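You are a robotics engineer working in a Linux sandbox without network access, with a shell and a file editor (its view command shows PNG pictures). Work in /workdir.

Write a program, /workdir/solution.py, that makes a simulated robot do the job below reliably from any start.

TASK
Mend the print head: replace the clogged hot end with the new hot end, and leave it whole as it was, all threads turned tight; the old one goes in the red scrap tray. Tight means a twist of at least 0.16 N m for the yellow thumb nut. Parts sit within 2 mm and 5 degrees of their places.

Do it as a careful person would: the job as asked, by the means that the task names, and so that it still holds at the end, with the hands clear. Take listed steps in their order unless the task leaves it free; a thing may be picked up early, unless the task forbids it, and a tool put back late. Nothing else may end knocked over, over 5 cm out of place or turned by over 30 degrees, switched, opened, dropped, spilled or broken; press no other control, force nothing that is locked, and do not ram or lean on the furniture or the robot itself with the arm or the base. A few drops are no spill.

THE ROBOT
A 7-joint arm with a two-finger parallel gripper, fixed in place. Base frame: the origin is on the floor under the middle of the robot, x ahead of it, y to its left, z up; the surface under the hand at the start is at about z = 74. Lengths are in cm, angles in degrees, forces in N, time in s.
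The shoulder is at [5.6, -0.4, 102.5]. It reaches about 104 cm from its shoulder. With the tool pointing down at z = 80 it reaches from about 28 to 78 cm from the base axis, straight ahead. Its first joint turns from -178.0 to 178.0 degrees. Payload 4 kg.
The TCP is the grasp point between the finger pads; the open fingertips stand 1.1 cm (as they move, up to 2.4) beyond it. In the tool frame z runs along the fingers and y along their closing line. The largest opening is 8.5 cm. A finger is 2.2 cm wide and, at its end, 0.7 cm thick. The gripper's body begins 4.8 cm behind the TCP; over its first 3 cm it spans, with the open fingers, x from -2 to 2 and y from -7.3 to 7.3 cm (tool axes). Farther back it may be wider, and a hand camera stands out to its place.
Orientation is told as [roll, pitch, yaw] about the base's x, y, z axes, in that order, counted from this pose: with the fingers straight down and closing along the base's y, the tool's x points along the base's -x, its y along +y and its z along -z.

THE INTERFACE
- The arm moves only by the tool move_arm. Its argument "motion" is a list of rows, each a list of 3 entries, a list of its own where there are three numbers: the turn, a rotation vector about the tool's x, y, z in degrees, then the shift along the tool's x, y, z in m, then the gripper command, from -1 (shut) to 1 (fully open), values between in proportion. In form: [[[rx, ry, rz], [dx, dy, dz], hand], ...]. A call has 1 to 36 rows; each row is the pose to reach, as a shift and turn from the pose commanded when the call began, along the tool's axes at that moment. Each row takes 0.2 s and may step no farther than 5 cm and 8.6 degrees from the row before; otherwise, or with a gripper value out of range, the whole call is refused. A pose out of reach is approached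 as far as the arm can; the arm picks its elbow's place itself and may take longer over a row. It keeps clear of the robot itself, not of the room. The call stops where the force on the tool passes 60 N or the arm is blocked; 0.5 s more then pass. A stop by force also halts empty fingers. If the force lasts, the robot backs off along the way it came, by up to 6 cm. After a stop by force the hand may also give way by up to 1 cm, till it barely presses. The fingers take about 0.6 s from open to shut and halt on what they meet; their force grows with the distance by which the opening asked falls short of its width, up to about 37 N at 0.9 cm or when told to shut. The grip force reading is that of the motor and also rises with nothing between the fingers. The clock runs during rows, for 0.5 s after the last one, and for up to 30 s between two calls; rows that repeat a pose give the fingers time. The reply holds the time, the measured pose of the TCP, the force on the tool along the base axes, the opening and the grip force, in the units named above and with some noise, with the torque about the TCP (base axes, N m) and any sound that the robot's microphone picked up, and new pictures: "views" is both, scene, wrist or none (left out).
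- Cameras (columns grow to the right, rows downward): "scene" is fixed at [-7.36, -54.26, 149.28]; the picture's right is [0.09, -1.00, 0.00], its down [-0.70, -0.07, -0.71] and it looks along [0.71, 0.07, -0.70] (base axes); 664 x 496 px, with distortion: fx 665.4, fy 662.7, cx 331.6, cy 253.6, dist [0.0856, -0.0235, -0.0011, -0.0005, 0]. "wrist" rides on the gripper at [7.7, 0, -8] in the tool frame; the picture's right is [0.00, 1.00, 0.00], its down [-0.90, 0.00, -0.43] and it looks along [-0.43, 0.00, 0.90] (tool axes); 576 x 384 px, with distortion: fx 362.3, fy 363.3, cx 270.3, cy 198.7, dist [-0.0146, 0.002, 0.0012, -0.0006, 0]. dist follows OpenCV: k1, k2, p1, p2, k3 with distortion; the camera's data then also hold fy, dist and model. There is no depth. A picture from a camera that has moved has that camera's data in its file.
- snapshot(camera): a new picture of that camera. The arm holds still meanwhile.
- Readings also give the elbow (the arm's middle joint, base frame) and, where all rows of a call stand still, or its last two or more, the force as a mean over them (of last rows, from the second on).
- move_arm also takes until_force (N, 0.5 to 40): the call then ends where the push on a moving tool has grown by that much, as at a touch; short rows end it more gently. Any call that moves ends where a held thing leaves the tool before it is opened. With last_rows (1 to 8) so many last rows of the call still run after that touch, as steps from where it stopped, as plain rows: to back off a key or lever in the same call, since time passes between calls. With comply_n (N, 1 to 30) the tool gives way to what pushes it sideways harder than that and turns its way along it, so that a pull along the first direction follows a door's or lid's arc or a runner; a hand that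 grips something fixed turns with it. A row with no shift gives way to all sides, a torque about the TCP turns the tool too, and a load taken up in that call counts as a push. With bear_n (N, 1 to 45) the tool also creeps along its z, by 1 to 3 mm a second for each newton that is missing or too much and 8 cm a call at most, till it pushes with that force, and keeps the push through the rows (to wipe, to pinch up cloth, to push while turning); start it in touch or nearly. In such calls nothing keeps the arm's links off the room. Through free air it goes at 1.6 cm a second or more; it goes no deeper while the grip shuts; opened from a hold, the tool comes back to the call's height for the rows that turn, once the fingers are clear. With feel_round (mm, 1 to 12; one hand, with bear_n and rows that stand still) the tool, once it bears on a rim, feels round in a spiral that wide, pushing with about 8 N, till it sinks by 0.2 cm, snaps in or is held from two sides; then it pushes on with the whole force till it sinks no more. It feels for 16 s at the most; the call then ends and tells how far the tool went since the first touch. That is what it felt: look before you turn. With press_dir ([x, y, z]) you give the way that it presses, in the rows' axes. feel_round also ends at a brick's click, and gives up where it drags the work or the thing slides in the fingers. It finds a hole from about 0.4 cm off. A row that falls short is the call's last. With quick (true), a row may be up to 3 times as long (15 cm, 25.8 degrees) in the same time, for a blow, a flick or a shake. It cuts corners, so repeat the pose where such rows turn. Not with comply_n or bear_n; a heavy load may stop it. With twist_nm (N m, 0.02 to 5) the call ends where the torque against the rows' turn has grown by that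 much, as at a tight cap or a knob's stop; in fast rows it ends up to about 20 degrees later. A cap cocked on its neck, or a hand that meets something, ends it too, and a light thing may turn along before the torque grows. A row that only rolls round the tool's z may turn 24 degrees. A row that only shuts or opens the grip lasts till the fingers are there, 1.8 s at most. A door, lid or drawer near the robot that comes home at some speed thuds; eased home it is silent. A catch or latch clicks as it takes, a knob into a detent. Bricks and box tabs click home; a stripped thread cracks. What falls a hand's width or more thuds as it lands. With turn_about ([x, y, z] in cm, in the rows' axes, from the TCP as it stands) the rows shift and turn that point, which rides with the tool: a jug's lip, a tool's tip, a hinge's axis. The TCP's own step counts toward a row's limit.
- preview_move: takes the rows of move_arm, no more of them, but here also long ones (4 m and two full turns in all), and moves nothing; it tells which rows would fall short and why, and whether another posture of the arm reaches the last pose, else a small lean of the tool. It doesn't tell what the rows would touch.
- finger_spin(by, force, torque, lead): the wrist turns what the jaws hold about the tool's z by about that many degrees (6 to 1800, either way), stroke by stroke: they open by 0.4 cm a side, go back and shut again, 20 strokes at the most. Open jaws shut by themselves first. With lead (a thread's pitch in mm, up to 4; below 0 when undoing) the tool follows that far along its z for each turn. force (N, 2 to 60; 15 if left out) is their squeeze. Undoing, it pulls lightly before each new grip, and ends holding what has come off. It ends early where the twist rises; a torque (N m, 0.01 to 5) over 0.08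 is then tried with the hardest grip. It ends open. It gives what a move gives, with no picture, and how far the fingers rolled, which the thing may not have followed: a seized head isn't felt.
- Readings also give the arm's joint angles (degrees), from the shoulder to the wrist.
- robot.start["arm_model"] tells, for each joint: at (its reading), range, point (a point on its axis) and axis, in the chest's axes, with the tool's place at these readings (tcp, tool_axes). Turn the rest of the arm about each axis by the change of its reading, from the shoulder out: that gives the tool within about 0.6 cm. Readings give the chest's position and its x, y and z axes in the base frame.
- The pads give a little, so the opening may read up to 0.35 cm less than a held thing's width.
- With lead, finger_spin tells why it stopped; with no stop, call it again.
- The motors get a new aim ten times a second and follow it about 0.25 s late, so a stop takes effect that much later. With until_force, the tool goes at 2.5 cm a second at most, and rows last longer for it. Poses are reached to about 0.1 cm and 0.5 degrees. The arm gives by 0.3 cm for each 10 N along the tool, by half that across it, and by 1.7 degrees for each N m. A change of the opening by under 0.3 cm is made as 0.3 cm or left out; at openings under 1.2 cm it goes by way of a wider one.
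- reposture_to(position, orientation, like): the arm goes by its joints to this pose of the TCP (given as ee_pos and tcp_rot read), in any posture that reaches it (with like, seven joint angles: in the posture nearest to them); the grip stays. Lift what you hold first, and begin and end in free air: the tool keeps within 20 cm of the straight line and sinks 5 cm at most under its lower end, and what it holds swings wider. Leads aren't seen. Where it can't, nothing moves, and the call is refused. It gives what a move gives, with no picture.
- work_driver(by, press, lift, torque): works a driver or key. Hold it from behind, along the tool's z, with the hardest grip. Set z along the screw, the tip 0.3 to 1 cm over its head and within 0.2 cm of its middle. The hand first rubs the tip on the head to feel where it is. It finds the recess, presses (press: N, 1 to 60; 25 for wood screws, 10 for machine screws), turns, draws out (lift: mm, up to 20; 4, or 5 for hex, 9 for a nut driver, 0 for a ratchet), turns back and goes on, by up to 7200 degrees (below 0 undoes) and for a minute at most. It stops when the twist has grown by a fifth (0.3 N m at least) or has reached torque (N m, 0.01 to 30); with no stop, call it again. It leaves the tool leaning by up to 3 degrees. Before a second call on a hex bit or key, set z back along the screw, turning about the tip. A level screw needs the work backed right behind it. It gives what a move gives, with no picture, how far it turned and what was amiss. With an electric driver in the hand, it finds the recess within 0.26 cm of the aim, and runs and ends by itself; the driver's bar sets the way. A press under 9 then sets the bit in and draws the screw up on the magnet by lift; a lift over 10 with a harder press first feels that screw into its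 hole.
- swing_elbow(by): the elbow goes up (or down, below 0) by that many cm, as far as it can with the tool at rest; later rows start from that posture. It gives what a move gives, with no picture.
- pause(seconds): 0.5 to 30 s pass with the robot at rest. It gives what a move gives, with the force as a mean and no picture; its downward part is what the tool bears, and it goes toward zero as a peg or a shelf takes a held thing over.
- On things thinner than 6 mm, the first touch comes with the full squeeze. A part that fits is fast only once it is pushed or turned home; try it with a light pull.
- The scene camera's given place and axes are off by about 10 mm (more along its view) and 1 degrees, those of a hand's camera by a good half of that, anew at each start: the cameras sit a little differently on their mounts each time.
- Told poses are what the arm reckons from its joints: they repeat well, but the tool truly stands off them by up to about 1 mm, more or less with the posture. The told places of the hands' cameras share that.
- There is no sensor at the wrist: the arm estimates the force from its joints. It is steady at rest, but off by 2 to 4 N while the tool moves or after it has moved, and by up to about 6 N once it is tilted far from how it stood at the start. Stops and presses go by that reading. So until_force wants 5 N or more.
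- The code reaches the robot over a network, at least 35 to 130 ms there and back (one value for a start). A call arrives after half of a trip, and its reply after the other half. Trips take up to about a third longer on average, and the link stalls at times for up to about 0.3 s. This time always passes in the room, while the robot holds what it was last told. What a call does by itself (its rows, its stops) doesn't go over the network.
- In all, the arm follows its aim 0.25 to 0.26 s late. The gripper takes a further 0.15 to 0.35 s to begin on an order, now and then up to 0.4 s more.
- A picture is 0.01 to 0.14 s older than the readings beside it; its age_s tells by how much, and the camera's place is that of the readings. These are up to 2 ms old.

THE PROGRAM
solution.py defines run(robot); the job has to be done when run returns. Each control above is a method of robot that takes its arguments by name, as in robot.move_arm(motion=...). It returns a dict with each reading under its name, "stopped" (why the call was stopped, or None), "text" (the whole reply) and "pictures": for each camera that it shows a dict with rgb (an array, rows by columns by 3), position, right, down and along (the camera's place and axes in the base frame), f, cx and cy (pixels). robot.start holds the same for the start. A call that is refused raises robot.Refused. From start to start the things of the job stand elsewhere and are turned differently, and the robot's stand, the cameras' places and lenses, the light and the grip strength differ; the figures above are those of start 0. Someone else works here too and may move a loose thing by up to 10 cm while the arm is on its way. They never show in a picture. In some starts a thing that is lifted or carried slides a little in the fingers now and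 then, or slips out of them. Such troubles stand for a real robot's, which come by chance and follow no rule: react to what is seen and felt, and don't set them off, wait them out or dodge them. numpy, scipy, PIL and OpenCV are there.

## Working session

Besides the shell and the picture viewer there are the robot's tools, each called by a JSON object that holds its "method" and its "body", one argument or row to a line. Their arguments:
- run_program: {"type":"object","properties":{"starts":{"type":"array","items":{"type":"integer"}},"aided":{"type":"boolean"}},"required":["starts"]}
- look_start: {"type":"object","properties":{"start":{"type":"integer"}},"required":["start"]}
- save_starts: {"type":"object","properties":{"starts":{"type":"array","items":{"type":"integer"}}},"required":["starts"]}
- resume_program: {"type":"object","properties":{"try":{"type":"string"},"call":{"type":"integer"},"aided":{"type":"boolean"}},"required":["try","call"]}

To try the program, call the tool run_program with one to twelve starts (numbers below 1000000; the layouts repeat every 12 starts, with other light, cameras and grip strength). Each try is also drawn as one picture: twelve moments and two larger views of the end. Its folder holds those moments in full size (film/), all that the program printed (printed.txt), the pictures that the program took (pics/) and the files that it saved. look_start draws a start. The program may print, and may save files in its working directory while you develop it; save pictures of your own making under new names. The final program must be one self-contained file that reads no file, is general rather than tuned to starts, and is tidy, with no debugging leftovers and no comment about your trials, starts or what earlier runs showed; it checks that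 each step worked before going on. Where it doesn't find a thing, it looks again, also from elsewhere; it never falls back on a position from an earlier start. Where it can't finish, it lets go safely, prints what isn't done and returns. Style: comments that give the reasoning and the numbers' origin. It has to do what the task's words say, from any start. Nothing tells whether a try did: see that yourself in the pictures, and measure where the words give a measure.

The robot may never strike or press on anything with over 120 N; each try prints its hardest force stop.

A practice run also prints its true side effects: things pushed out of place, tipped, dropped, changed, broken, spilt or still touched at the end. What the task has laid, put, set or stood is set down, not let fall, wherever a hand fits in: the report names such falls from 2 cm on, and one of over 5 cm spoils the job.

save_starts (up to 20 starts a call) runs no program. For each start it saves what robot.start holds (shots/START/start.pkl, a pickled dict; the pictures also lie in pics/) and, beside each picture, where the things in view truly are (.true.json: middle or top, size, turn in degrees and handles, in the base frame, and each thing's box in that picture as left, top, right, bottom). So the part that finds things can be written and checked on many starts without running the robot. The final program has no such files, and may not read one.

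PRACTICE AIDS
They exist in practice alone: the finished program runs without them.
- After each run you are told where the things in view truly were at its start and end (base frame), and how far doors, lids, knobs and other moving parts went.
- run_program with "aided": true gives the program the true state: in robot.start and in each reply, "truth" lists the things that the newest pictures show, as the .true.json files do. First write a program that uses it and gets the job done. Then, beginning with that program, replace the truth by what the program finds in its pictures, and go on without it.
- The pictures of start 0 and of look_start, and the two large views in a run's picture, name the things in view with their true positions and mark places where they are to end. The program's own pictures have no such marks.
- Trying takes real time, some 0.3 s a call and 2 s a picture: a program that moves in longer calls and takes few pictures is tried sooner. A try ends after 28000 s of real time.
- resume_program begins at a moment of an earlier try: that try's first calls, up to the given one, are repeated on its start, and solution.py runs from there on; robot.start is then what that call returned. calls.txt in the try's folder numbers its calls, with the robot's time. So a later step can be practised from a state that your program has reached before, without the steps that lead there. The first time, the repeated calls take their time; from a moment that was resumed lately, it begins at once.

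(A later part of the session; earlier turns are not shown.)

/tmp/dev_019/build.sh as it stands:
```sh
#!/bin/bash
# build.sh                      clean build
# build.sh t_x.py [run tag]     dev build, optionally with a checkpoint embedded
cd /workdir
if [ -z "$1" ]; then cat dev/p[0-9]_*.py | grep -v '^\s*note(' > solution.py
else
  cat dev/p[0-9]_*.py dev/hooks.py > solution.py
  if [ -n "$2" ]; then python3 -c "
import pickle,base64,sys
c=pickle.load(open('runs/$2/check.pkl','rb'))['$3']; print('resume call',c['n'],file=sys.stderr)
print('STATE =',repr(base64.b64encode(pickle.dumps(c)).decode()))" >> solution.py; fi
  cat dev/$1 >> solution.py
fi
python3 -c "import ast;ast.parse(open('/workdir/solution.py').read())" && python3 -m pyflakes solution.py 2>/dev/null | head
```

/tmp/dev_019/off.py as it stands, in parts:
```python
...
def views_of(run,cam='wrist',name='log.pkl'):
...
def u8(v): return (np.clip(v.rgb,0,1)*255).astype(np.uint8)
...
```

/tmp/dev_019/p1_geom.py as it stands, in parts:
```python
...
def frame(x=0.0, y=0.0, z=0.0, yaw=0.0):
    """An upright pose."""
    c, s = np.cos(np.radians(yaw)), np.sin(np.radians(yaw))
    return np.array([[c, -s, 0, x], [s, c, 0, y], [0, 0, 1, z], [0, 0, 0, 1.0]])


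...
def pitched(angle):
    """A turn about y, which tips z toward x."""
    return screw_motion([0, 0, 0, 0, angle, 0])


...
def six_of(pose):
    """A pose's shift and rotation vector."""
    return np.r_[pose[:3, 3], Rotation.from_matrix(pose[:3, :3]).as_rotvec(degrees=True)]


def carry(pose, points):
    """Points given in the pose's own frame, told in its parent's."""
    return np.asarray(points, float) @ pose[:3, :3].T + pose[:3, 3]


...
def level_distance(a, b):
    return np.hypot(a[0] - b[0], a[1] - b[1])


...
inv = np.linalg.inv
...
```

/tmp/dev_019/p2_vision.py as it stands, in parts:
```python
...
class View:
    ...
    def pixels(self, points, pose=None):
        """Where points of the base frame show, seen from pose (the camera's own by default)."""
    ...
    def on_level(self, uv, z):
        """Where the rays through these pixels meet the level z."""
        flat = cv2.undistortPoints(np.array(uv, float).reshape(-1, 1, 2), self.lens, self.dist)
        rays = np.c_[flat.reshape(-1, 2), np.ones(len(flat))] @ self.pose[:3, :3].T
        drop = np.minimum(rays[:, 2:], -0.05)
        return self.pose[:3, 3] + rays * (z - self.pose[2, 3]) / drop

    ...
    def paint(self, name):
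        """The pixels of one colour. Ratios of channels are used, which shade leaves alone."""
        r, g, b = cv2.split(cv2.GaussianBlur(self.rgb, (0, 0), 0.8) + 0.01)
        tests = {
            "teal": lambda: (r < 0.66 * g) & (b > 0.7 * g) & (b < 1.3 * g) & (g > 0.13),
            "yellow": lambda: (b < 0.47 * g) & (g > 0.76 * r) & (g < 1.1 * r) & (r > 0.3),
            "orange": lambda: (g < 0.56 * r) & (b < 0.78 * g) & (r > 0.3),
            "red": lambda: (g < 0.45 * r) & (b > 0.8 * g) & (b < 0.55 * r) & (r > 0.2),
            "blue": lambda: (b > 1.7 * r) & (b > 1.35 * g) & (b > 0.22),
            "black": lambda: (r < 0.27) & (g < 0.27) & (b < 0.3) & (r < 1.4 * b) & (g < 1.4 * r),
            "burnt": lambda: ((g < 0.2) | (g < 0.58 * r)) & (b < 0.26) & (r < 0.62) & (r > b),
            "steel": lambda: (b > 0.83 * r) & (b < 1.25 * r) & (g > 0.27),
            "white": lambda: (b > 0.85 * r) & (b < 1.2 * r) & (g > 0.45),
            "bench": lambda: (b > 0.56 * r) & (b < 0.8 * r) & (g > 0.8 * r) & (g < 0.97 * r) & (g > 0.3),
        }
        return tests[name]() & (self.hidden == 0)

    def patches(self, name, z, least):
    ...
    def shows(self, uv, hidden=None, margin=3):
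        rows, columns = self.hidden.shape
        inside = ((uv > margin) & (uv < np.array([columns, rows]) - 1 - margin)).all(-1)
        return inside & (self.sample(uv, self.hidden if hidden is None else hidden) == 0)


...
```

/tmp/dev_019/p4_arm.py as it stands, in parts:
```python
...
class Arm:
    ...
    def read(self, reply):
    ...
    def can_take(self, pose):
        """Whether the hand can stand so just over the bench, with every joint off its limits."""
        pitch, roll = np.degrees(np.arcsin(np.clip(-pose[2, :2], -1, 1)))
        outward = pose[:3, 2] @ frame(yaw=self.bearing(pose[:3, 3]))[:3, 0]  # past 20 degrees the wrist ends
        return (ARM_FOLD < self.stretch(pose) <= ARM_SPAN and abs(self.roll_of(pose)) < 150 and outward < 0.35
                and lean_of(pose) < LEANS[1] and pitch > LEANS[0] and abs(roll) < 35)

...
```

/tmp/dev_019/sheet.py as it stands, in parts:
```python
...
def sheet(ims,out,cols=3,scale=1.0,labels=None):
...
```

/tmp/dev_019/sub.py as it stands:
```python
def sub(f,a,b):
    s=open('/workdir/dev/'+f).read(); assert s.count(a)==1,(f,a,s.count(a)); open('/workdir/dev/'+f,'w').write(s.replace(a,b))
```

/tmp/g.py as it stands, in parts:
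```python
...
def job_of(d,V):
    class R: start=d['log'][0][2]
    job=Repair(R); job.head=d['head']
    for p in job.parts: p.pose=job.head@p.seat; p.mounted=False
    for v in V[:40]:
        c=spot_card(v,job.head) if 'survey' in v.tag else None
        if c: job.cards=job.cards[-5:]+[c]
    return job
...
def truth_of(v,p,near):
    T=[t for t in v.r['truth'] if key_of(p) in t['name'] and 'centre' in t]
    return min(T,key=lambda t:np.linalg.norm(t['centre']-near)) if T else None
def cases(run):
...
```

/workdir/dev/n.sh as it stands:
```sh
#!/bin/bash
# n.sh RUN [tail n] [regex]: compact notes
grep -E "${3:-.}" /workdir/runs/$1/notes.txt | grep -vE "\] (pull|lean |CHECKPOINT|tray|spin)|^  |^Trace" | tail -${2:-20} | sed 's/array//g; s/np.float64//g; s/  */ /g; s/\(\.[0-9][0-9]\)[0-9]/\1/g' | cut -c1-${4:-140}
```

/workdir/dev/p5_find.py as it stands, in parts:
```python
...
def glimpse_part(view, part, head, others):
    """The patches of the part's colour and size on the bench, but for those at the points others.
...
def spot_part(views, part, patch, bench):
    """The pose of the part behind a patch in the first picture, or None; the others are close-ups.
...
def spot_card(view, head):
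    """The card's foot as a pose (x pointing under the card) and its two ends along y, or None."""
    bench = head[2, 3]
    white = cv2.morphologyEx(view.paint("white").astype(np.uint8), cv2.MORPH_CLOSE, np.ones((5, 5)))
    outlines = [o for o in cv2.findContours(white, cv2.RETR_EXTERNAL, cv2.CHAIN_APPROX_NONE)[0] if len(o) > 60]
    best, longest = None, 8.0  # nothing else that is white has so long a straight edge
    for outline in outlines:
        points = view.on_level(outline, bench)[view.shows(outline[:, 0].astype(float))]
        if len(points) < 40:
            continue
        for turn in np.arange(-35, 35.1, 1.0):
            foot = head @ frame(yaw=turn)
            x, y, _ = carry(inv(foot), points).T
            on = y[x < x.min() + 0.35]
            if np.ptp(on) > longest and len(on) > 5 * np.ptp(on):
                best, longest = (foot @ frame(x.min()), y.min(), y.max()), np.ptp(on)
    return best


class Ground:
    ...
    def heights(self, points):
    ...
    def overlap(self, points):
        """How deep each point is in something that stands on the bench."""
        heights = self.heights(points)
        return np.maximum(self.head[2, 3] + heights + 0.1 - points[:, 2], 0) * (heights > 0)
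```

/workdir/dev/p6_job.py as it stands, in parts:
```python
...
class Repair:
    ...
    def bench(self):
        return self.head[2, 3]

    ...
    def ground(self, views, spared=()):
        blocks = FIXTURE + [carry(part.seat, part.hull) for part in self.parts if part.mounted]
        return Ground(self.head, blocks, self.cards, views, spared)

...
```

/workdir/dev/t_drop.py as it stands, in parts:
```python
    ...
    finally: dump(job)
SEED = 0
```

```bash
cd /workdir; dev/n.sh 020_start12 12 . 200; cat > /tmp/x.py <<'E'
exec(open('/tmp/g.py').read())
V,d=views_of('020_start12'); job=job_of(d,V); arm=job.arm
print(carry(inv(job.head),arm.shoulder))
F=[v for v in V if 'free_spot' in v.tag][-3:]
sheet([u8(v) for v in F],'/tmp/a.png',3,1,[v.tag[:30] for v in F])
g=job.ground(F)
for x in range(-8,-42,-2):
    row=''
    for y in range(44,-45,-2):
        h=g.heights(carry(job.head,[[x,y,0]]))[0]
        ok=[arm.can_take(job.head@frame(x,y,2,yaw)@pitched(-40)) and arm.can_take(job.head@frame(x,y,2,yaw)@pitched(50)) for yaw in (90,-90)]
        row+='#' if h>0 else '.ab+'[ok[0]+2*ok[1]]
    print(f'{x:4d}',row)
E
python3 /tmp/x.py | cut -c1-600
```

```text
[392] hull cooling fan [1.87 2.74 5.19] [97.92 98.10 98.80]
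[392] located cooling fan False [-26.10 14.97 2.43 89.91 -4.62 -4.62] 90.0
[392] grasp cooling fan ((2.9), ([ 0.4, -0. , 1.6, 97.5, -97.5, -45.5]), 6.3, 40, 75) 4
[397] spot cooling fan (-14, 28) 90 -40.0 -180.0
[402] down None [ 0.00 0.02 -0.00 -0.17 0.1 -0.08]
[412] set down cooling fan -0.01
[424] flat cooling fan 0.22 0.07 3.7
[424] hull cooling fan [2.10 2.91 5.64] [106.75 107.70 109.28]
[424] located cooling fan False [-14.19 27.47 2.44 2.89 125.94 125.94] 90.0
[424] grasp cooling fan ((1.88), ([-0.4, 0. , 1. , 39. , 39. , 83.7]), 6.3, 40, 66) 12
[431] FAILED Traceback (most recent call last):
<run_path>.Trouble: there is no room to lay the cooling fan down
[-64.797   9.227  28.446]
  -8 ###...bb++++++++++++++++++########.##########
 -10 #....bb+++++++++++++++++++#######....########
 -12 #...bb+##++++++++++++###++#######......######
 -14 #..bb++##++++++++++++###++#######........####
 -16 #.bbb+++#+++++++++++++#+++#######a.........##
 -18 #..bbb+++++++++++++++++++#######a...........#
 -20 #..bbb+++++++++++++++++++#######.............
 -22 #...bbb++++++++++++++++++#######.............
 -24 #....bb++++++++++++++++++#######.............
 -26 #....bbb+++++++++++++++++######..............
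 -28 #.....bb++++++++++++++++#######..............
 -30 #......bb+++++++++++++++#######..............
 -32 #......bb+++++++++++++++#######..............
 -34 ##.....##b++++++++++++++#######..............
 -36 ##....###b+++++++++++++#######..............#
 -38 ##..#####bbb+++++++++++#######..............#
 -40 ##.######...bb+++++++aa#######..#...........#
```

View /tmp/a.png

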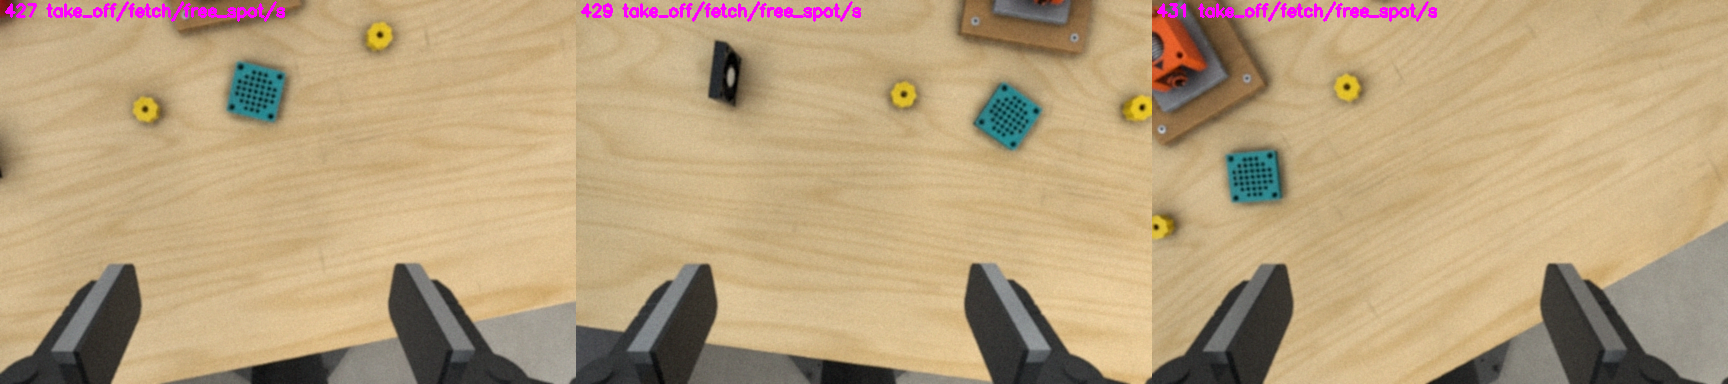

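```bash
cd /workdir; cat > /tmp/x.py <<'E'
exec(open('/tmp/g.py').read())
for s in (12,5,3):
    V,d=views_of(f'020_start{s}')
    out=[]
    for v in V:
        if 'survey' not in v.tag: continue
        c=spot_card(v,d['head'])
        if c: p=six_of(inv(d['head'])@c[0]); out.append(f"{v.tag.split()[0]}:({p[0]:.0f},{p[1]:.0f},{p[5]:.0f}°,{c[1]:.0f}..{c[2]:.0f})")
    print(s,' '.join(out))
E
python3 /tmp/x.py | cut -c1-1800
```

```text
12 25:(-43,9,-12°,-21..-11) 104:(-43,9,-12°,-20..-11) 122:(-43,9,-12°,-20..-11) 201:(-43,9,-12°,-21..-11) 219:(-43,9,-12°,-20..-12) 251:(-43,9,-12°,-20..-12) 272:(-42,10,-13°,-21..-12) 288:(-43,9,-12°,-20..-12) 315:(-42,10,-13°,-21..-12) 322:(-41,7,-10°,-18..-9) 324:(-41,7,-10°,-18..-9) 331:(-43,9,-12°,-20..-11) 348:(-41,7,-10°,-18..-9) 350:(-41,7,-9°,-17..-8) 357:(-43,9,-12°,-21..-11) 386:(-48,-5,6°,0..10) 388:(-48,-5,6°,0..10) 395:(-43,9,-12°,-21..-11) 427:(-43,9,-12°,-21..-11)
5 582:(15,0,1°,-0..11)
3 475:(18,-0,-0°,12..22) 477:(19,-0,-0°,-16..2) 591:(19,-0,-0°,-11..5) 597:(18,-0,-1°,10..23) 606:(18,-0,-1°,13..23) 613:(18,-0,-1°,10..23) 620:(19,-0,-0°,-12..4) 627:(18,0,-0°,9..23) 637:(18,-0,-1°,13..23) 643:(18,-0,-0°,9..23)
```

```bash
cd /workdir; python3 - <<'E'
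import sys; sys.path.insert(0,'dev')
from sub import sub
sub('p5_find.py',"""        if len(points) < 40:
            continue
        for turn""","""        points = points[carry(inv(head), points)[:, 0] > 0]  # the floor before the bench is as pale
        if len(points) < 40:
            continue
        for turn""")
sub('p4_arm.py',"abs(roll) < 35)","abs(roll) < 46)")
sub('p5_find.py','''        """How deep each point is in something that stands on the bench."""
        heights = self.heights(points)
        return np.maximum(self.head[2, 3] + heights + 0.1 - points[:, 2], 0) * (heights > 0)''','''        """How deep each point is in the bench or in something that stands on it."""
        return np.maximum(self.head[2, 3] + self.heights(points) - points[:, 2], 0)
''')
E
cat > /tmp/x.py <<'E'
exec(open('/tmp/g.py').read())
ims=[];lab=[]
for s,name in ((3,'fan shroud'),(7,'cooling fan'),(10,'cooling fan'),(8,'clogged hot end'),(1,'new hot end')):
    V,d=views_of(f'020_start{s}'); job=job_of(d,V); part=[p for p in job.parts if p.name==name][0]
    L=[v for v in V if 'locate' in v.tag]
    k=len(L)-1
    while k>0 and L[k].n-L[k-1].n<8: k-=1
    L=L[k:]
    res=[[(np.round(carry(inv(job.head),p.middle)[:2]).astype(int).tolist(),round(p.area,1)) for p in glimpse_part(v,part,job.head,np.zeros((1,3)))] for v in L]
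    print(s,name,len(L),res[:10])
    ims.append(u8(L[0])); lab.append(f'{s} {L[0].tag[:5]}')
sheet(ims,'/tmp/a.png',3,1,lab)
E
python3 /tmp/x.py | cut -c1-700
```

```text
3 fan shroud 28 [[([-14, 1], 19.6), ([0, 22], 3.3)], [([4, 36], 3.8)], [], [], [([-14, 2], 33.6)], [([-13, 1], 19.5), ([0, 22], 4.0)], [([4, 36], 5.7), ([-13, 3], 4.1)], [], [([-12, 2], 8.0)], [([-13, 0], 30.0)]]
7 cooling fan 32 [[([-12, 3], 24.4)], [([-12, 3], 23.2)], [([-12, 3], 23.9)], [([-12, 3], 24.0)], [([-12, 3], 22.8)], [([-13, 1], 4.9)], [([-12, 3], 23.1)], [], [], []]
10 cooling fan 31 [[([-12, 3], 24.3)], [], [([-12, 3], 24.1)], [([-12, 3], 26.2)], [([-13, 1], 6.3)], [([-12, 3], 27.4)], [], [], [], []]
8 clogged hot end 70 [[([-13, -9], 2.0), ([-11, -6], 0.7)], [([-27, -10], 2.7)], [([-13, -6], 1.3), ([-28, -11], 1.2), ([-15, -5], 0.8)], [], [([-13, -7], 1.6), ([-11, -8], 1.5)], [([-27, -10], 2.7)], [([-28, -11], 1.5), ([-13, -7], 1.0), ([-15, -5], 0.8)], [([-27, -9], 0.7)], [([-1, 21], 5.4), ([-27, -10], 2.5)], [([-12, -5], 5.5)]]
1 new hot end 20 [[], [], [], [], [], [], [], [], [], []]
```

View /tmp/a.png

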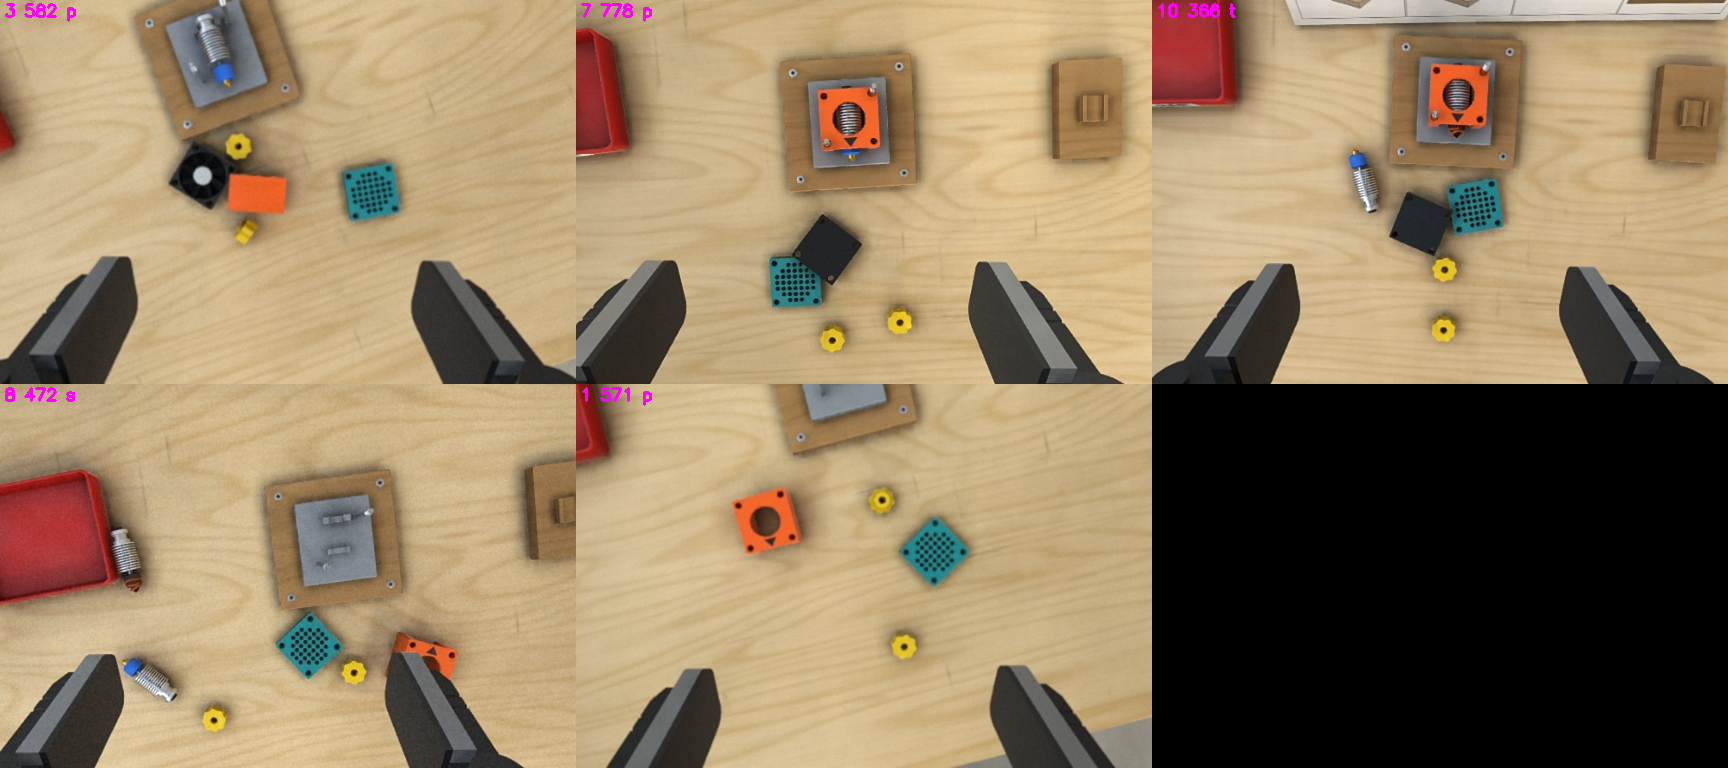

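```bash
cd /workdir; cat > /tmp/x.py <<'E'
exec(open('/tmp/g.py').read())
ims=[];lab=[]
def burnt(v):
    r, g, b = cv2.split(cv2.GaussianBlur(v.rgb, (0, 0), 0.8) + 0.01)
    red=cv2.dilate(cv2.morphologyEx(np.uint8((g < 0.5 * r) & (b > 0.8 * g)),cv2.MORPH_OPEN,np.ones((3,3))),np.ones((3,3)))>0
    return ((g < 0.2) | (g < 0.58 * r)) & (b < 0.26) & (r < 0.75) & (r > b) & ~red
for s in (8,0,3,1,7,2):
    V,d=views_of(f'020_start{s}'); job=job_of(d,V); part=job.old
    if s==8:
        c=None
        for v in V:
            t=truth_of(v,part,np.zeros(3)) if v.r.get('truth') else None
            if t is not None and v.tag.startswith('472'): c=np.array(t['centre'])
        if c is None: c=[v for v in V if v.tag.startswith('472')][0].on_level([[127,175]],job.bench+1)[0]
        W=[v for v in V if int(v.tag.split()[0].replace('start','0'))>=472 and v.shows(v.pixels(c),margin=30)][:4]
    else:
        C=[x for x in cases(f'020_start{s}') if 'clog' in x[4].name]
        if not C: continue
        W=[C[0][3][0],C[0][3][-1]]; c=C[0][5][:3,3]
    for v in W:
        a=u8(v); m1=a.copy(); m1[v.paint('burnt')]=(255,0,255); m2=a.copy(); m2[burnt(v)]=(0,255,0)
        u=v.pixels(c); ims.append(np.hstack([cv2.resize(cv2.getRectSubPix(x,(130,130),tuple(map(float,u))),None,fx=1.5,fy=1.5) for x in (a,m1,m2)])); lab.append(f'{s}')
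sheet(ims,'/tmp/a.png',3,1,lab)
E
python3 /tmp/x.py | cut -c1-700
```

```text
(no output)
```

View /tmp/a.png

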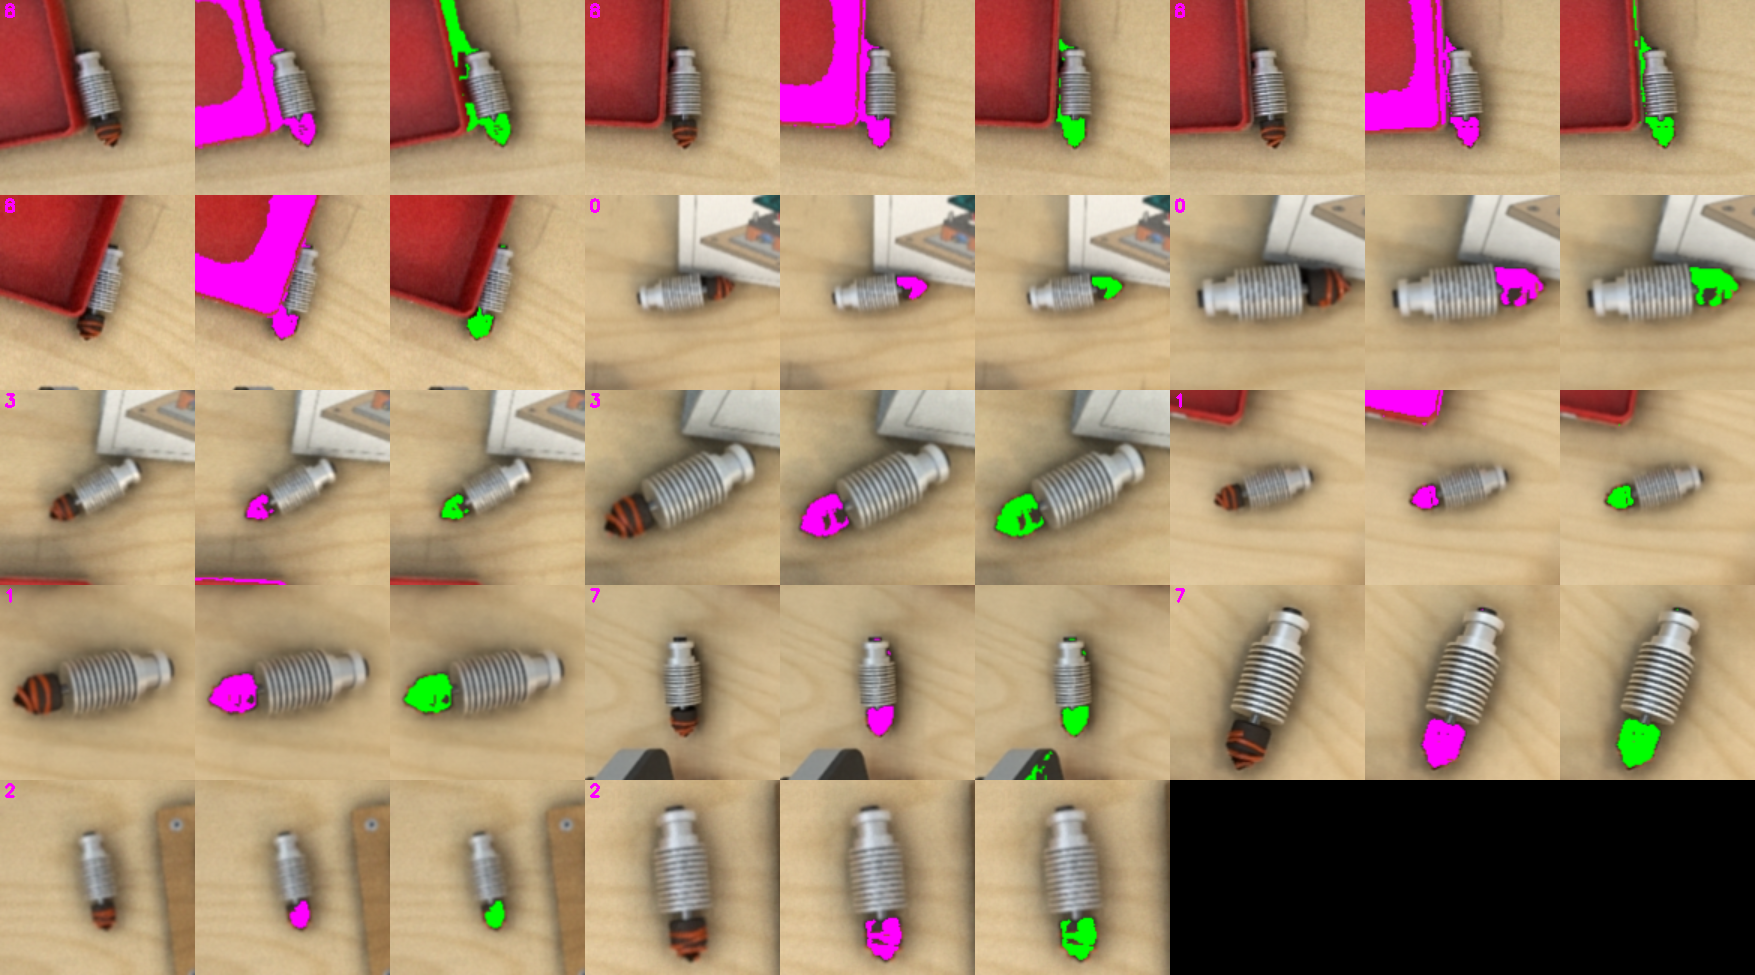

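```bash
cd /workdir; python3 - <<'E'
import sys; sys.path.insert(0,'dev')
from sub import sub
sub('p2_vision.py',"""(b < 0.26) & (r < 0.62) & (r > b),""","""(b < 0.26) & (r < 0.7) & (r > b),""")
sub('p2_vision.py',"""        return tests[name]() & (self.hidden == 0)
""","""        mask = tests[name]() & (self.hidden == 0)
        if name == "burnt":  # the tray's shaded walls and their shadow are as dark
            tray = cv2.morphologyEx(np.uint8(tests["red"]()), cv2.MORPH_OPEN, np.ones((3, 3)))
            mask &= cv2.dilate(tray, np.ones((13, 13))) == 0
        return mask
""")
E
sed -i 's/^SEED = 0/SEED = 1/' dev/t_drop.py
cat > /tmp/x.py <<'E'
exec(open('/tmp/g.py').read())
V,d=views_of('020_start8'); job=job_of(d,V); part=job.old
c=[v for v in V if v.tag.startswith('472')][0].on_level([[127,175]],job.bench+1)[0]
W=[v for v in V if int(v.tag.split()[0].replace('start','0'))>=472 and v.shows(v.pixels(c),margin=30)][:8]
for v in W: print(v.tag[:4],[(np.round(carry(inv(job.head),p.middle)[:2]).astype(int).tolist(),round(p.area,1)) for p in glimpse_part(v,part,job.head,np.zeros((1,3)))])
P=sorted(glimpse_part(W[0],part,job.head,np.zeros((1,3))),key=lambda p:level_distance(p.middle,c))
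pose,flat=spot_part(W[:4],part,P[0],job.bench); print(msgs,flat,None if pose is None else six_of(inv(job.head)@pose))
E
python3 /tmp/x.py | cut -c1-400; dev/build.sh t_drop.py
```

```text
472  [([-13, -9], 2.5), ([-1, 20], 2.4), ([6, 22], 1.1), ([-11, -6], 1.0)]
493  [([-1, 20], 1.9)]
507  [([-1, 20], 2.0)]
545  [([-1, 20], 1.1)]
562  [([-1, 20], 2.2), ([-13, -9], 1.9), ([6, 22], 1.3), ([-11, -6], 0.9)]
582  [([-1, 20], 1.8)]
599  [([-1, 20], 2.1)]
629  [([-1, 20], 1.1)]
['flat clogged hot end 0.75 0.06 0.2', 'leaning 0.79'] True [ 1.24  20.713  1.1    0.     0.     6.997]
```

{"method": "run_program", "body": {
  "starts": [0,1,2,3,4,5,6,7,8,9,10,11],
  "aided": true
}}

```text
start 0: the program ran to its end; ended at 779 s after 506 calls; force stops 0; side effects: none; picture: runs/021_start0/film.png
truly, at the start (base frame, cm): new hot end middle [40.7, -71.4, 75.1], turned -115.0 degrees; orange fan shroud middle [45.3, -52.3, 77.5], turned -135.0 degrees; black cooling fan middle [45.3, -52.3, 79.6], turned -135.0 degrees; teal fan grille middle [45.3, -52.3, 80.5], turned -135.0 degrees; yellow thumb nut middle [45.3, -49.5, 81.6], turned -135.0 degrees; yellow thumb nut middle [45.3, -55.2, 81.6], turned -135.0 degrees; clogged hot end middle [45.0, -52.1, 77.5], turned -135.0 degrees; red scrap tray top [68.6, -34.6, 74.4], turned -132.0 degrees
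truly, at the end (base frame, cm): 
take off the fan shroud Trouble("the fan shroud wasn't found")

start 1: the program ran to its end; ended at 1013 s after 684 calls; force stops 0; side effects: none; picture: runs/021_start1/film.png
truly, at the start (base frame, cm): new hot end middle [76.4, -30.3, 75.1], turned 49.0 degrees; orange fan shroud middle [69.0, -15.0, 77.5], turned -90.0 degrees; black cooling fan middle [69.0, -15.0, 79.6], turned -90.0 degrees; teal fan grille middle [69.0, -15.0, 80.5], turned -90.0 degrees; yellow thumb nut middle [67.0, -13.0, 81.6], turned -90.0 degrees; yellow thumb nut middle [71.0, -17.0, 81.6], turned -90.0 degrees; clogged hot end middle [68.7, -15.0, 77.5], turned -90.0 degrees; red scrap tray top [73.0, 14.0, 74.4], turned -87.0 degrees
truly, at the end (base frame, cm): new hot end middle [76.4, -30.3, 75.1], turned 49.0 degrees; orange fan shroud middle [57.0, -4.8, 75.5], turned -89.0 degrees; black cooling fan middle [43.9, -13.2, 74.5], turned 0.0 degrees; teal fan grille middle [52.5, -21.1, 74.4], turned -76.0 degrees; yellow thumb nut middle [56.2, -13.8, 74.7], turned -160.0 degrees; yellow thumb nut middle [60.9, -18.7, 74.7], turned 100.0 degrees; clogged hot end middle [47.0, -4.4, 75.1], turned -90.0 degrees; red scrap tray top [73.0, 14.0, 74.4], turned -87.0 degrees; spare part rest middle [69.0, -38.0, 75.0], turned -90.0 degrees; red scrap tray middle [73.0, 14.0, 75.4], turned -87.0 degrees; leaflet middle [96.6, -13.8, 87.3], turned -84.0 degrees
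lay the clogged hot end in the scrap tray Trouble('the arm is stopped on its way')

start 2: the program ran to its end; ended at 2191 s after 1410 calls; force stops 0; side effects: none; picture: runs/021_start2/film.png
truly, at the start (base frame, cm): new hot end middle [47.0, -65.6, 75.1], turned -61.0 degrees; orange fan shroud middle [38.2, -59.4, 77.5], turned -135.0 degrees; black cooling fan middle [38.2, -59.4, 79.6], turned -135.0 degrees; teal fan grille middle [38.2, -59.4, 80.5], turned -135.0 degrees; yellow thumb nut middle [38.2, -56.6, 81.6], turned -135.0 degrees; yellow thumb nut middle [38.2, -62.2, 81.6], turned -135.0 degrees; clogged hot end middle [38.0, -59.2, 77.5], turned -135.0 degrees; red scrap tray top [61.5, -41.7, 74.4], turned -132.0 degrees; spare part rest middle [21.9, -75.7, 75.0], turned -135.0 degrees
truly, at the end (base frame, cm): new hot end middle [38.0, -59.2, 77.5], turned -135.0 degrees; orange fan shroud middle [38.2, -59.4, 77.5], turned -135.0 degrees; black cooling fan middle [38.2, -59.4, 79.6], turned -135.0 degrees; teal fan grille middle [38.2, -59.4, 80.5], turned -135.0 degrees; yellow thumb nut middle [38.2, -56.6, 81.6], turned 82.0 degrees; yellow thumb nut middle [38.2, -62.2, 81.6], turned 29.0 degrees; clogged hot end middle [60.9, -41.3, 75.5], turned 47.0 degrees; spare part rest middle [21.9, -75.7, 75.0], turned -135.0 degrees; leaflet middle [63.8, -69.3, 87.3], turned -138.0 degrees; red scrap tray middle [61.5, -41.7, 75.4], turned -132.0 degrees
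done

start 3: the program ran to its end; ended at 809 s after 508 calls; force stops 0; side effects: none; picture: runs/021_start3/film.png
truly, at the start (base frame, cm): new hot end middle [26.2, -74.7, 75.4], turned -144.0 degrees; orange fan shroud middle [38.2, -59.4, 77.5], turned -135.0 degrees; black cooling fan middle [38.2, -59.4, 79.6], turned -135.0 degrees; teal fan grille middle [38.2, -59.4, 80.5], turned -135.0 degrees; yellow thumb nut middle [38.2, -56.6, 81.6], turned -135.0 degrees; yellow thumb nut middle [38.2, -62.2, 81.6], turned -135.0 degrees; clogged hot end middle [38.0, -59.2, 77.5], turned -135.0 degrees; red scrap tray top [61.5, -41.7, 74.4], turned -132.0 degrees
truly, at the end (base frame, cm): new hot end middle [26.2, -74.7, 75.4], turned -144.0 degrees; orange fan shroud middle [38.2, -59.4, 77.5], turned -135.0 degrees; black cooling fan middle [20.1, -40.9, 76.5], turned -142.0 degrees; teal fan grille middle [33.9, -43.8, 74.4], turned -135.0 degrees; yellow thumb nut middle [33.6, -52.6, 74.7], turned 70.0 degrees; yellow thumb nut middle [24.8, -46.1, 74.7], turned -68.0 degrees; clogged hot end middle [38.0, -59.2, 77.5], turned -135.0 degrees; red scrap tray top [61.5, -41.7, 74.4], turned -132.0 degrees; spare part rest middle [32.8, -76.6, 75.0], turned -118.0 degrees; red scrap tray middle [61.5, -41.7, 75.4], turned -132.0 degrees; leaflet middle [59.4, -77.7, 87.3], turned -135.0 degrees
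take off the cooling fan Trouble("the cooling fan wasn't found")

start 4: the program ran to its end; ended at 2229 s after 1562 calls; force stops 0; side effects: none; picture: runs/021_start4/film.png
truly, at the start (base frame, cm): new hot end middle [58.2, -31.3, 75.1], turned 164.0 degrees; orange fan shroud middle [69.0, -25.0, 77.5], turned -90.0 degrees; black cooling fan middle [69.0, -25.0, 79.6], turned -90.0 degrees; teal fan grille middle [69.0, -25.0, 80.5], turned -90.0 degrees; yellow thumb nut middle [67.0, -23.0, 81.6], turned -90.0 degrees; yellow thumb nut middle [71.0, -27.0, 81.6], turned -90.0 degrees; clogged hot end middle [68.7, -25.0, 77.5], turned -90.0 degrees; red scrap tray top [73.0, 4.0, 74.4], turned -87.0 degrees
truly, at the end (base frame, cm): new hot end middle [68.7, -25.0, 77.5], turned 90.0 degrees; orange fan shroud middle [69.0, -25.0, 77.5], turned -90.0 degrees; black cooling fan middle [69.0, -25.1, 79.6], turned 180.0 degrees; teal fan grille middle [69.0, -25.0, 80.5], turned -90.0 degrees; yellow thumb nut middle [51.0, -29.1, 75.1], turned -2.0 degrees; yellow thumb nut middle [56.0, -13.3, 74.7], turned -22.0 degrees; clogged hot end middle [71.8, 4.9, 75.5], turned -92.0 degrees; red scrap tray top [73.0, 4.0, 74.4], turned -87.0 degrees; spare part rest middle [69.0, -48.0, 75.0], turned -90.0 degrees; leaflet middle [92.1, -30.6, 87.3], turned -101.0 degrees; red scrap tray middle [73.0, 4.0, 75.4], turned -87.0 degrees
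put on the near thumb nut Trouble("the near thumb nut can't be taken up properly")

start 5: the program ran to its end; ended at 633 s after 385 calls; force stops 0; side effects: none; picture: runs/021_start5/film.png
truly, at the start (base frame, cm): new hot end middle [54.1, -28.8, 75.1], turned -127.0 degrees; orange fan shroud middle [69.0, -15.0, 77.5], turned -90.0 degrees; black cooling fan middle [69.0, -15.0, 79.6], turned -90.0 degrees; teal fan grille middle [69.0, -15.0, 80.5], turned -90.0 degrees; yellow thumb nut middle [67.0, -13.0, 81.6], turned -90.0 degrees; yellow thumb nut middle [71.0, -17.0, 81.6], turned -90.0 degrees; clogged hot end middle [68.7, -15.0, 77.5], turned -90.0 degrees; red scrap tray top [73.0, 14.0, 74.4], turned -87.0 degrees; red scrap tray middle [73.0, 14.0, 75.4], turned -87.0 degrees
truly, at the end (base frame, cm): new hot end middle [54.1, -28.8, 75.1], turned -127.0 degrees; orange fan shroud middle [69.0, -15.0, 77.5], turned -90.0 degrees; black cooling fan middle [69.0, -15.0, 79.6], turned -90.0 degrees; teal fan grille middle [69.0, -15.0, 80.5], turned -90.0 degrees; yellow thumb nut middle [45.9, -15.2, 74.7], turned -72.0 degrees; yellow thumb nut middle [40.1, -15.0, 74.7], turned 23.0 degrees; clogged hot end middle [68.7, -15.0, 77.5], turned -90.0 degrees; red scrap tray top [73.0, 14.0, 74.4], turned -87.0 degrees; spare part rest middle [62.0, -28.7, 75.0], turned -64.0 degrees; red scrap tray middle [73.0, 14.0, 75.4], turned -87.0 degrees; leaflet middle [94.3, -25.6, 87.3], turned -87.0 degrees
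take off the far thumb nut Trouble('the arm is stopped on its way')

start 6: the program ran to its end; ended at 644 s after 386 calls; force stops 0; side effects: none; picture: runs/021_start6/film.png
truly, at the start (base frame, cm): new hot end middle [16.4, -70.1, 75.1], turned 75.0 degrees; orange fan shroud middle [38.2, -59.4, 77.5], turned -135.0 degrees; black cooling fan middle [38.2, -59.4, 79.6], turned -135.0 degrees; teal fan grille middle [38.2, -59.4, 80.5], turned -135.0 degrees; yellow thumb nut middle [38.2, -56.6, 81.6], turned -135.0 degrees; yellow thumb nut middle [38.2, -62.2, 81.6], turned -135.0 degrees; clogged hot end middle [38.0, -59.2, 77.5], turned -135.0 degrees; red scrap tray top [61.5, -41.7, 74.4], turned -132.0 degrees
truly, at the end (base frame, cm): new hot end middle [16.4, -70.1, 75.1], turned 75.0 degrees; orange fan shroud middle [38.2, -59.4, 77.5], turned -135.0 degrees; black cooling fan middle [30.1, -52.9, 75.4], turned -110.0 degrees; teal fan grille middle [35.4, -45.3, 74.4], turned -136.0 degrees; yellow thumb nut middle [30.7, -50.2, 74.8], turned 57.0 degrees; yellow thumb nut middle [26.8, -48.2, 74.7], turned -113.0 degrees; clogged hot end middle [38.0, -59.2, 77.5], turned -135.0 degrees; red scrap tray top [61.5, -41.7, 74.4], turned -132.0 degrees; spare part rest middle [18.0, -77.0, 75.0], turned -146.0 degrees; red scrap tray middle [61.5, -41.7, 75.4], turned -132.0 degrees; leaflet middle [49.8, -84.2, 87.3], turned -127.0 degrees
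take off the cooling fan Trouble("the cooling fan wasn't found")

start 7: the program ran to its end; ended at 1237 s after 820 calls; force stops 0; side effects: none; picture: runs/021_start7/film.png
truly, at the start (base frame, cm): new hot end middle [60.3, -12.8, 75.1], turned 99.0 degrees; orange fan shroud middle [69.0, -5.0, 77.5], turned -90.0 degrees; black cooling fan middle [69.0, -5.0, 79.6], turned -90.0 degrees; teal fan grille middle [69.0, -5.0, 80.5], turned -90.0 degrees; yellow thumb nut middle [67.0, -3.0, 81.6], turned -90.0 degrees; yellow thumb nut middle [71.0, -7.0, 81.6], turned -90.0 degrees; clogged hot end middle [68.7, -5.0, 77.5], turned -90.0 degrees; spare part rest middle [69.0, -28.0, 75.0], turned -90.0 degrees
truly, at the end (base frame, cm): new hot end middle [68.7, -5.0, 77.5], turned -90.0 degrees; orange fan shroud middle [41.0, -1.0, 76.5], turned 0.0 degrees; black cooling fan middle [71.7, -18.0, 74.5], turned -80.0 degrees; teal fan grille middle [52.0, -13.1, 74.4], turned -90.0 degrees; yellow thumb nut middle [52.1, -3.0, 74.7], turned -11.0 degrees; yellow thumb nut middle [48.0, -3.2, 74.7], turned 113.0 degrees; clogged hot end middle [72.3, 23.9, 75.5], turned 93.0 degrees; spare part rest middle [69.0, -28.2, 75.0], turned -88.0 degrees; red scrap tray middle [73.0, 24.0, 75.4], turned -87.0 degrees; leaflet middle [93.9, -14.9, 87.3], turned -88.0 degrees
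put on the fan shroud Trouble('the arm is stopped on its way')

start 8: the program ran to its end; ended at 932 s after 554 calls; force stops 0; side effects: none; picture: runs/021_start8/film.png
truly, at the start (base frame, cm): new hot end middle [70.0, -6.7, 75.3], turned 154.0 degrees; orange fan shroud middle [69.0, -15.0, 77.5], turned -90.0 degrees; black cooling fan middle [69.0, -15.0, 79.6], turned -90.0 degrees; teal fan grille middle [69.0, -15.0, 80.5], turned -90.0 degrees; yellow thumb nut middle [67.0, -13.0, 81.6], turned -90.0 degrees; yellow thumb nut middle [71.0, -17.0, 81.6], turned -90.0 degrees; clogged hot end middle [68.7, -15.0, 77.5], turned -90.0 degrees; red scrap tray top [73.0, 14.0, 74.4], turned -87.0 degrees
truly, at the end (base frame, cm): new hot end middle [70.0, -6.7, 75.3], turned 154.0 degrees; orange fan shroud middle [69.0, -15.0, 77.5], turned -90.0 degrees; black cooling fan middle [50.0, 1.0, 76.5], turned -180.0 degrees; teal fan grille middle [58.5, -9.6, 74.4], turned -91.0 degrees; yellow thumb nut middle [51.0, -17.0, 74.7], turned 157.0 degrees; yellow thumb nut middle [45.0, -15.0, 74.7], turned 22.0 degrees; clogged hot end middle [68.7, -15.0, 77.5], turned -90.0 degrees; spare part rest middle [69.0, -38.0, 75.0], turned -90.0 degrees; red scrap tray middle [73.0, 14.0, 75.4], turned -87.0 degrees; leaflet middle [96.5, -7.0, 87.3], turned -97.0 degrees
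take off the cooling fan Trouble("the cooling fan wasn't found")

start 9: the program ran to its end; ended at 413 s after 225 calls; force stops 0; side effects: none; picture: runs/021_start9/film.png
truly, at the start (base frame, cm): new hot end middle [67.7, -34.6, 75.1], turned 127.0 degrees; orange fan shroud middle [69.0, 0.0, 77.5], turned -90.0 degrees; black cooling fan middle [69.0, 0.0, 79.6], turned -90.0 degrees; teal fan grille middle [69.0, 0.0, 80.5], turned -90.0 degrees; yellow thumb nut middle [67.0, 2.0, 81.6], turned -90.0 degrees; yellow thumb nut middle [71.0, -2.0, 81.6], turned -90.0 degrees; clogged hot end middle [68.7, 0.0, 77.5], turned -90.0 degrees; red scrap tray top [73.0, 29.0, 74.4], turned -87.0 degrees
truly, at the end (base frame, cm): new hot end middle [67.7, -34.6, 75.1], turned 127.0 degrees; orange fan shroud middle [69.0, 0.0, 77.5], turned -90.0 degrees; black cooling fan middle [69.0, 0.0, 79.6], turned -90.0 degrees; teal fan grille middle [69.0, 0.0, 80.5], turned -90.0 degrees; yellow thumb nut middle [60.5, 3.4, 74.7], turned 63.0 degrees; yellow thumb nut middle [45.2, 2.3, 74.7], turned -34.0 degrees; clogged hot end middle [68.7, 0.0, 77.5], turned -90.0 degrees; red scrap tray top [73.0, 29.0, 74.4], turned -87.0 degrees; spare part rest middle [69.9, -27.7, 75.0], turned -86.0 degrees; red scrap tray middle [73.0, 29.0, 75.4], turned -87.0 degrees
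take off the far thumb nut Trouble('the arm is stopped on its way')

start 10: the program ran to its end; ended at 2582 s after 1685 calls; force stops 0; side effects: none; picture: runs/021_start10/film.png
truly, at the start (base frame, cm): new hot end middle [66.0, 8.7, 75.1], turned 108.0 degrees; orange fan shroud middle [74.0, 0.0, 77.5], turned -90.0 degrees; black cooling fan middle [74.0, 0.0, 79.6], turned -90.0 degrees; teal fan grille middle [74.0, 0.0, 80.5], turned -90.0 degrees; yellow thumb nut middle [72.0, 2.0, 81.6], turned -90.0 degrees; yellow thumb nut middle [76.0, -2.0, 81.6], turned -90.0 degrees; clogged hot end middle [73.7, 0.0, 77.5], turned -90.0 degrees; red scrap tray top [78.0, 29.0, 74.4], turned -87.0 degrees
truly, at the end (base frame, cm): new hot end middle [73.7, 0.0, 77.5], turned -90.0 degrees; orange fan shroud middle [74.0, 0.0, 77.5], turned -90.0 degrees; black cooling fan middle [74.0, 0.0, 79.6], turned -90.0 degrees; teal fan grille middle [74.0, 0.0, 80.5], turned 0.0 degrees; yellow thumb nut middle [72.0, 2.0, 81.6], turned 128.0 degrees; yellow thumb nut middle [76.0, -2.0, 81.6], turned -18.0 degrees; clogged hot end middle [77.5, 29.6, 75.5], turned 93.0 degrees; red scrap tray top [78.0, 29.3, 74.4], turned -87.0 degrees; leaflet middle [91.8, -4.4, 87.3], turned -87.0 degrees; spare part rest middle [74.0, -23.3, 75.0], turned -86.0 degrees; red scrap tray middle [78.0, 29.3, 75.4], turned -87.0 degrees
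done

start 11: the program ran to its end; ended at 215 s after 121 calls; force stops 0; side effects: none; picture: runs/021_start11/film.png
truly, at the start (base frame, cm): new hot end middle [63.1, -29.1, 75.1], turned -155.0 degrees; orange fan shroud middle [69.0, -15.0, 77.5], turned -90.0 degrees; black cooling fan middle [69.0, -15.0, 79.6], turned -90.0 degrees; teal fan grille middle [69.0, -15.0, 80.5], turned -90.0 degrees; yellow thumb nut middle [67.0, -13.0, 81.6], turned -90.0 degrees; yellow thumb nut middle [71.0, -17.0, 81.6], turned -90.0 degrees; clogged hot end middle [68.7, -15.0, 77.5], turned -90.0 degrees; red scrap tray top [73.0, 14.0, 74.4], turned -87.0 degrees
truly, at the end (base frame, cm): new hot end middle [63.1, -29.1, 75.1], turned -155.0 degrees; orange fan shroud middle [69.0, -15.0, 77.5], turned -90.0 degrees; black cooling fan middle [69.0, -15.0, 79.6], turned -90.0 degrees; teal fan grille middle [69.0, -15.0, 80.5], turned -90.0 degrees; yellow thumb nut middle [34.9, -3.8, 74.7], turned -140.0 degrees; yellow thumb nut middle [71.0, -17.0, 81.6], turned -90.0 degrees; clogged hot end middle [68.7, -15.0, 77.5], turned -90.0 degrees; red scrap tray top [73.0, 14.0, 74.4], turned -87.0 degrees; spare part rest middle [69.0, -38.0, 75.0], turned -90.0 degrees; red scrap tray middle [73.0, 14.0, 75.4], turned -87.0 degrees; leaflet middle [96.4, -15.4, 87.3], turned -86.0 degrees
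take off the near thumb nut Trouble('the arm is stopped on its way')
```

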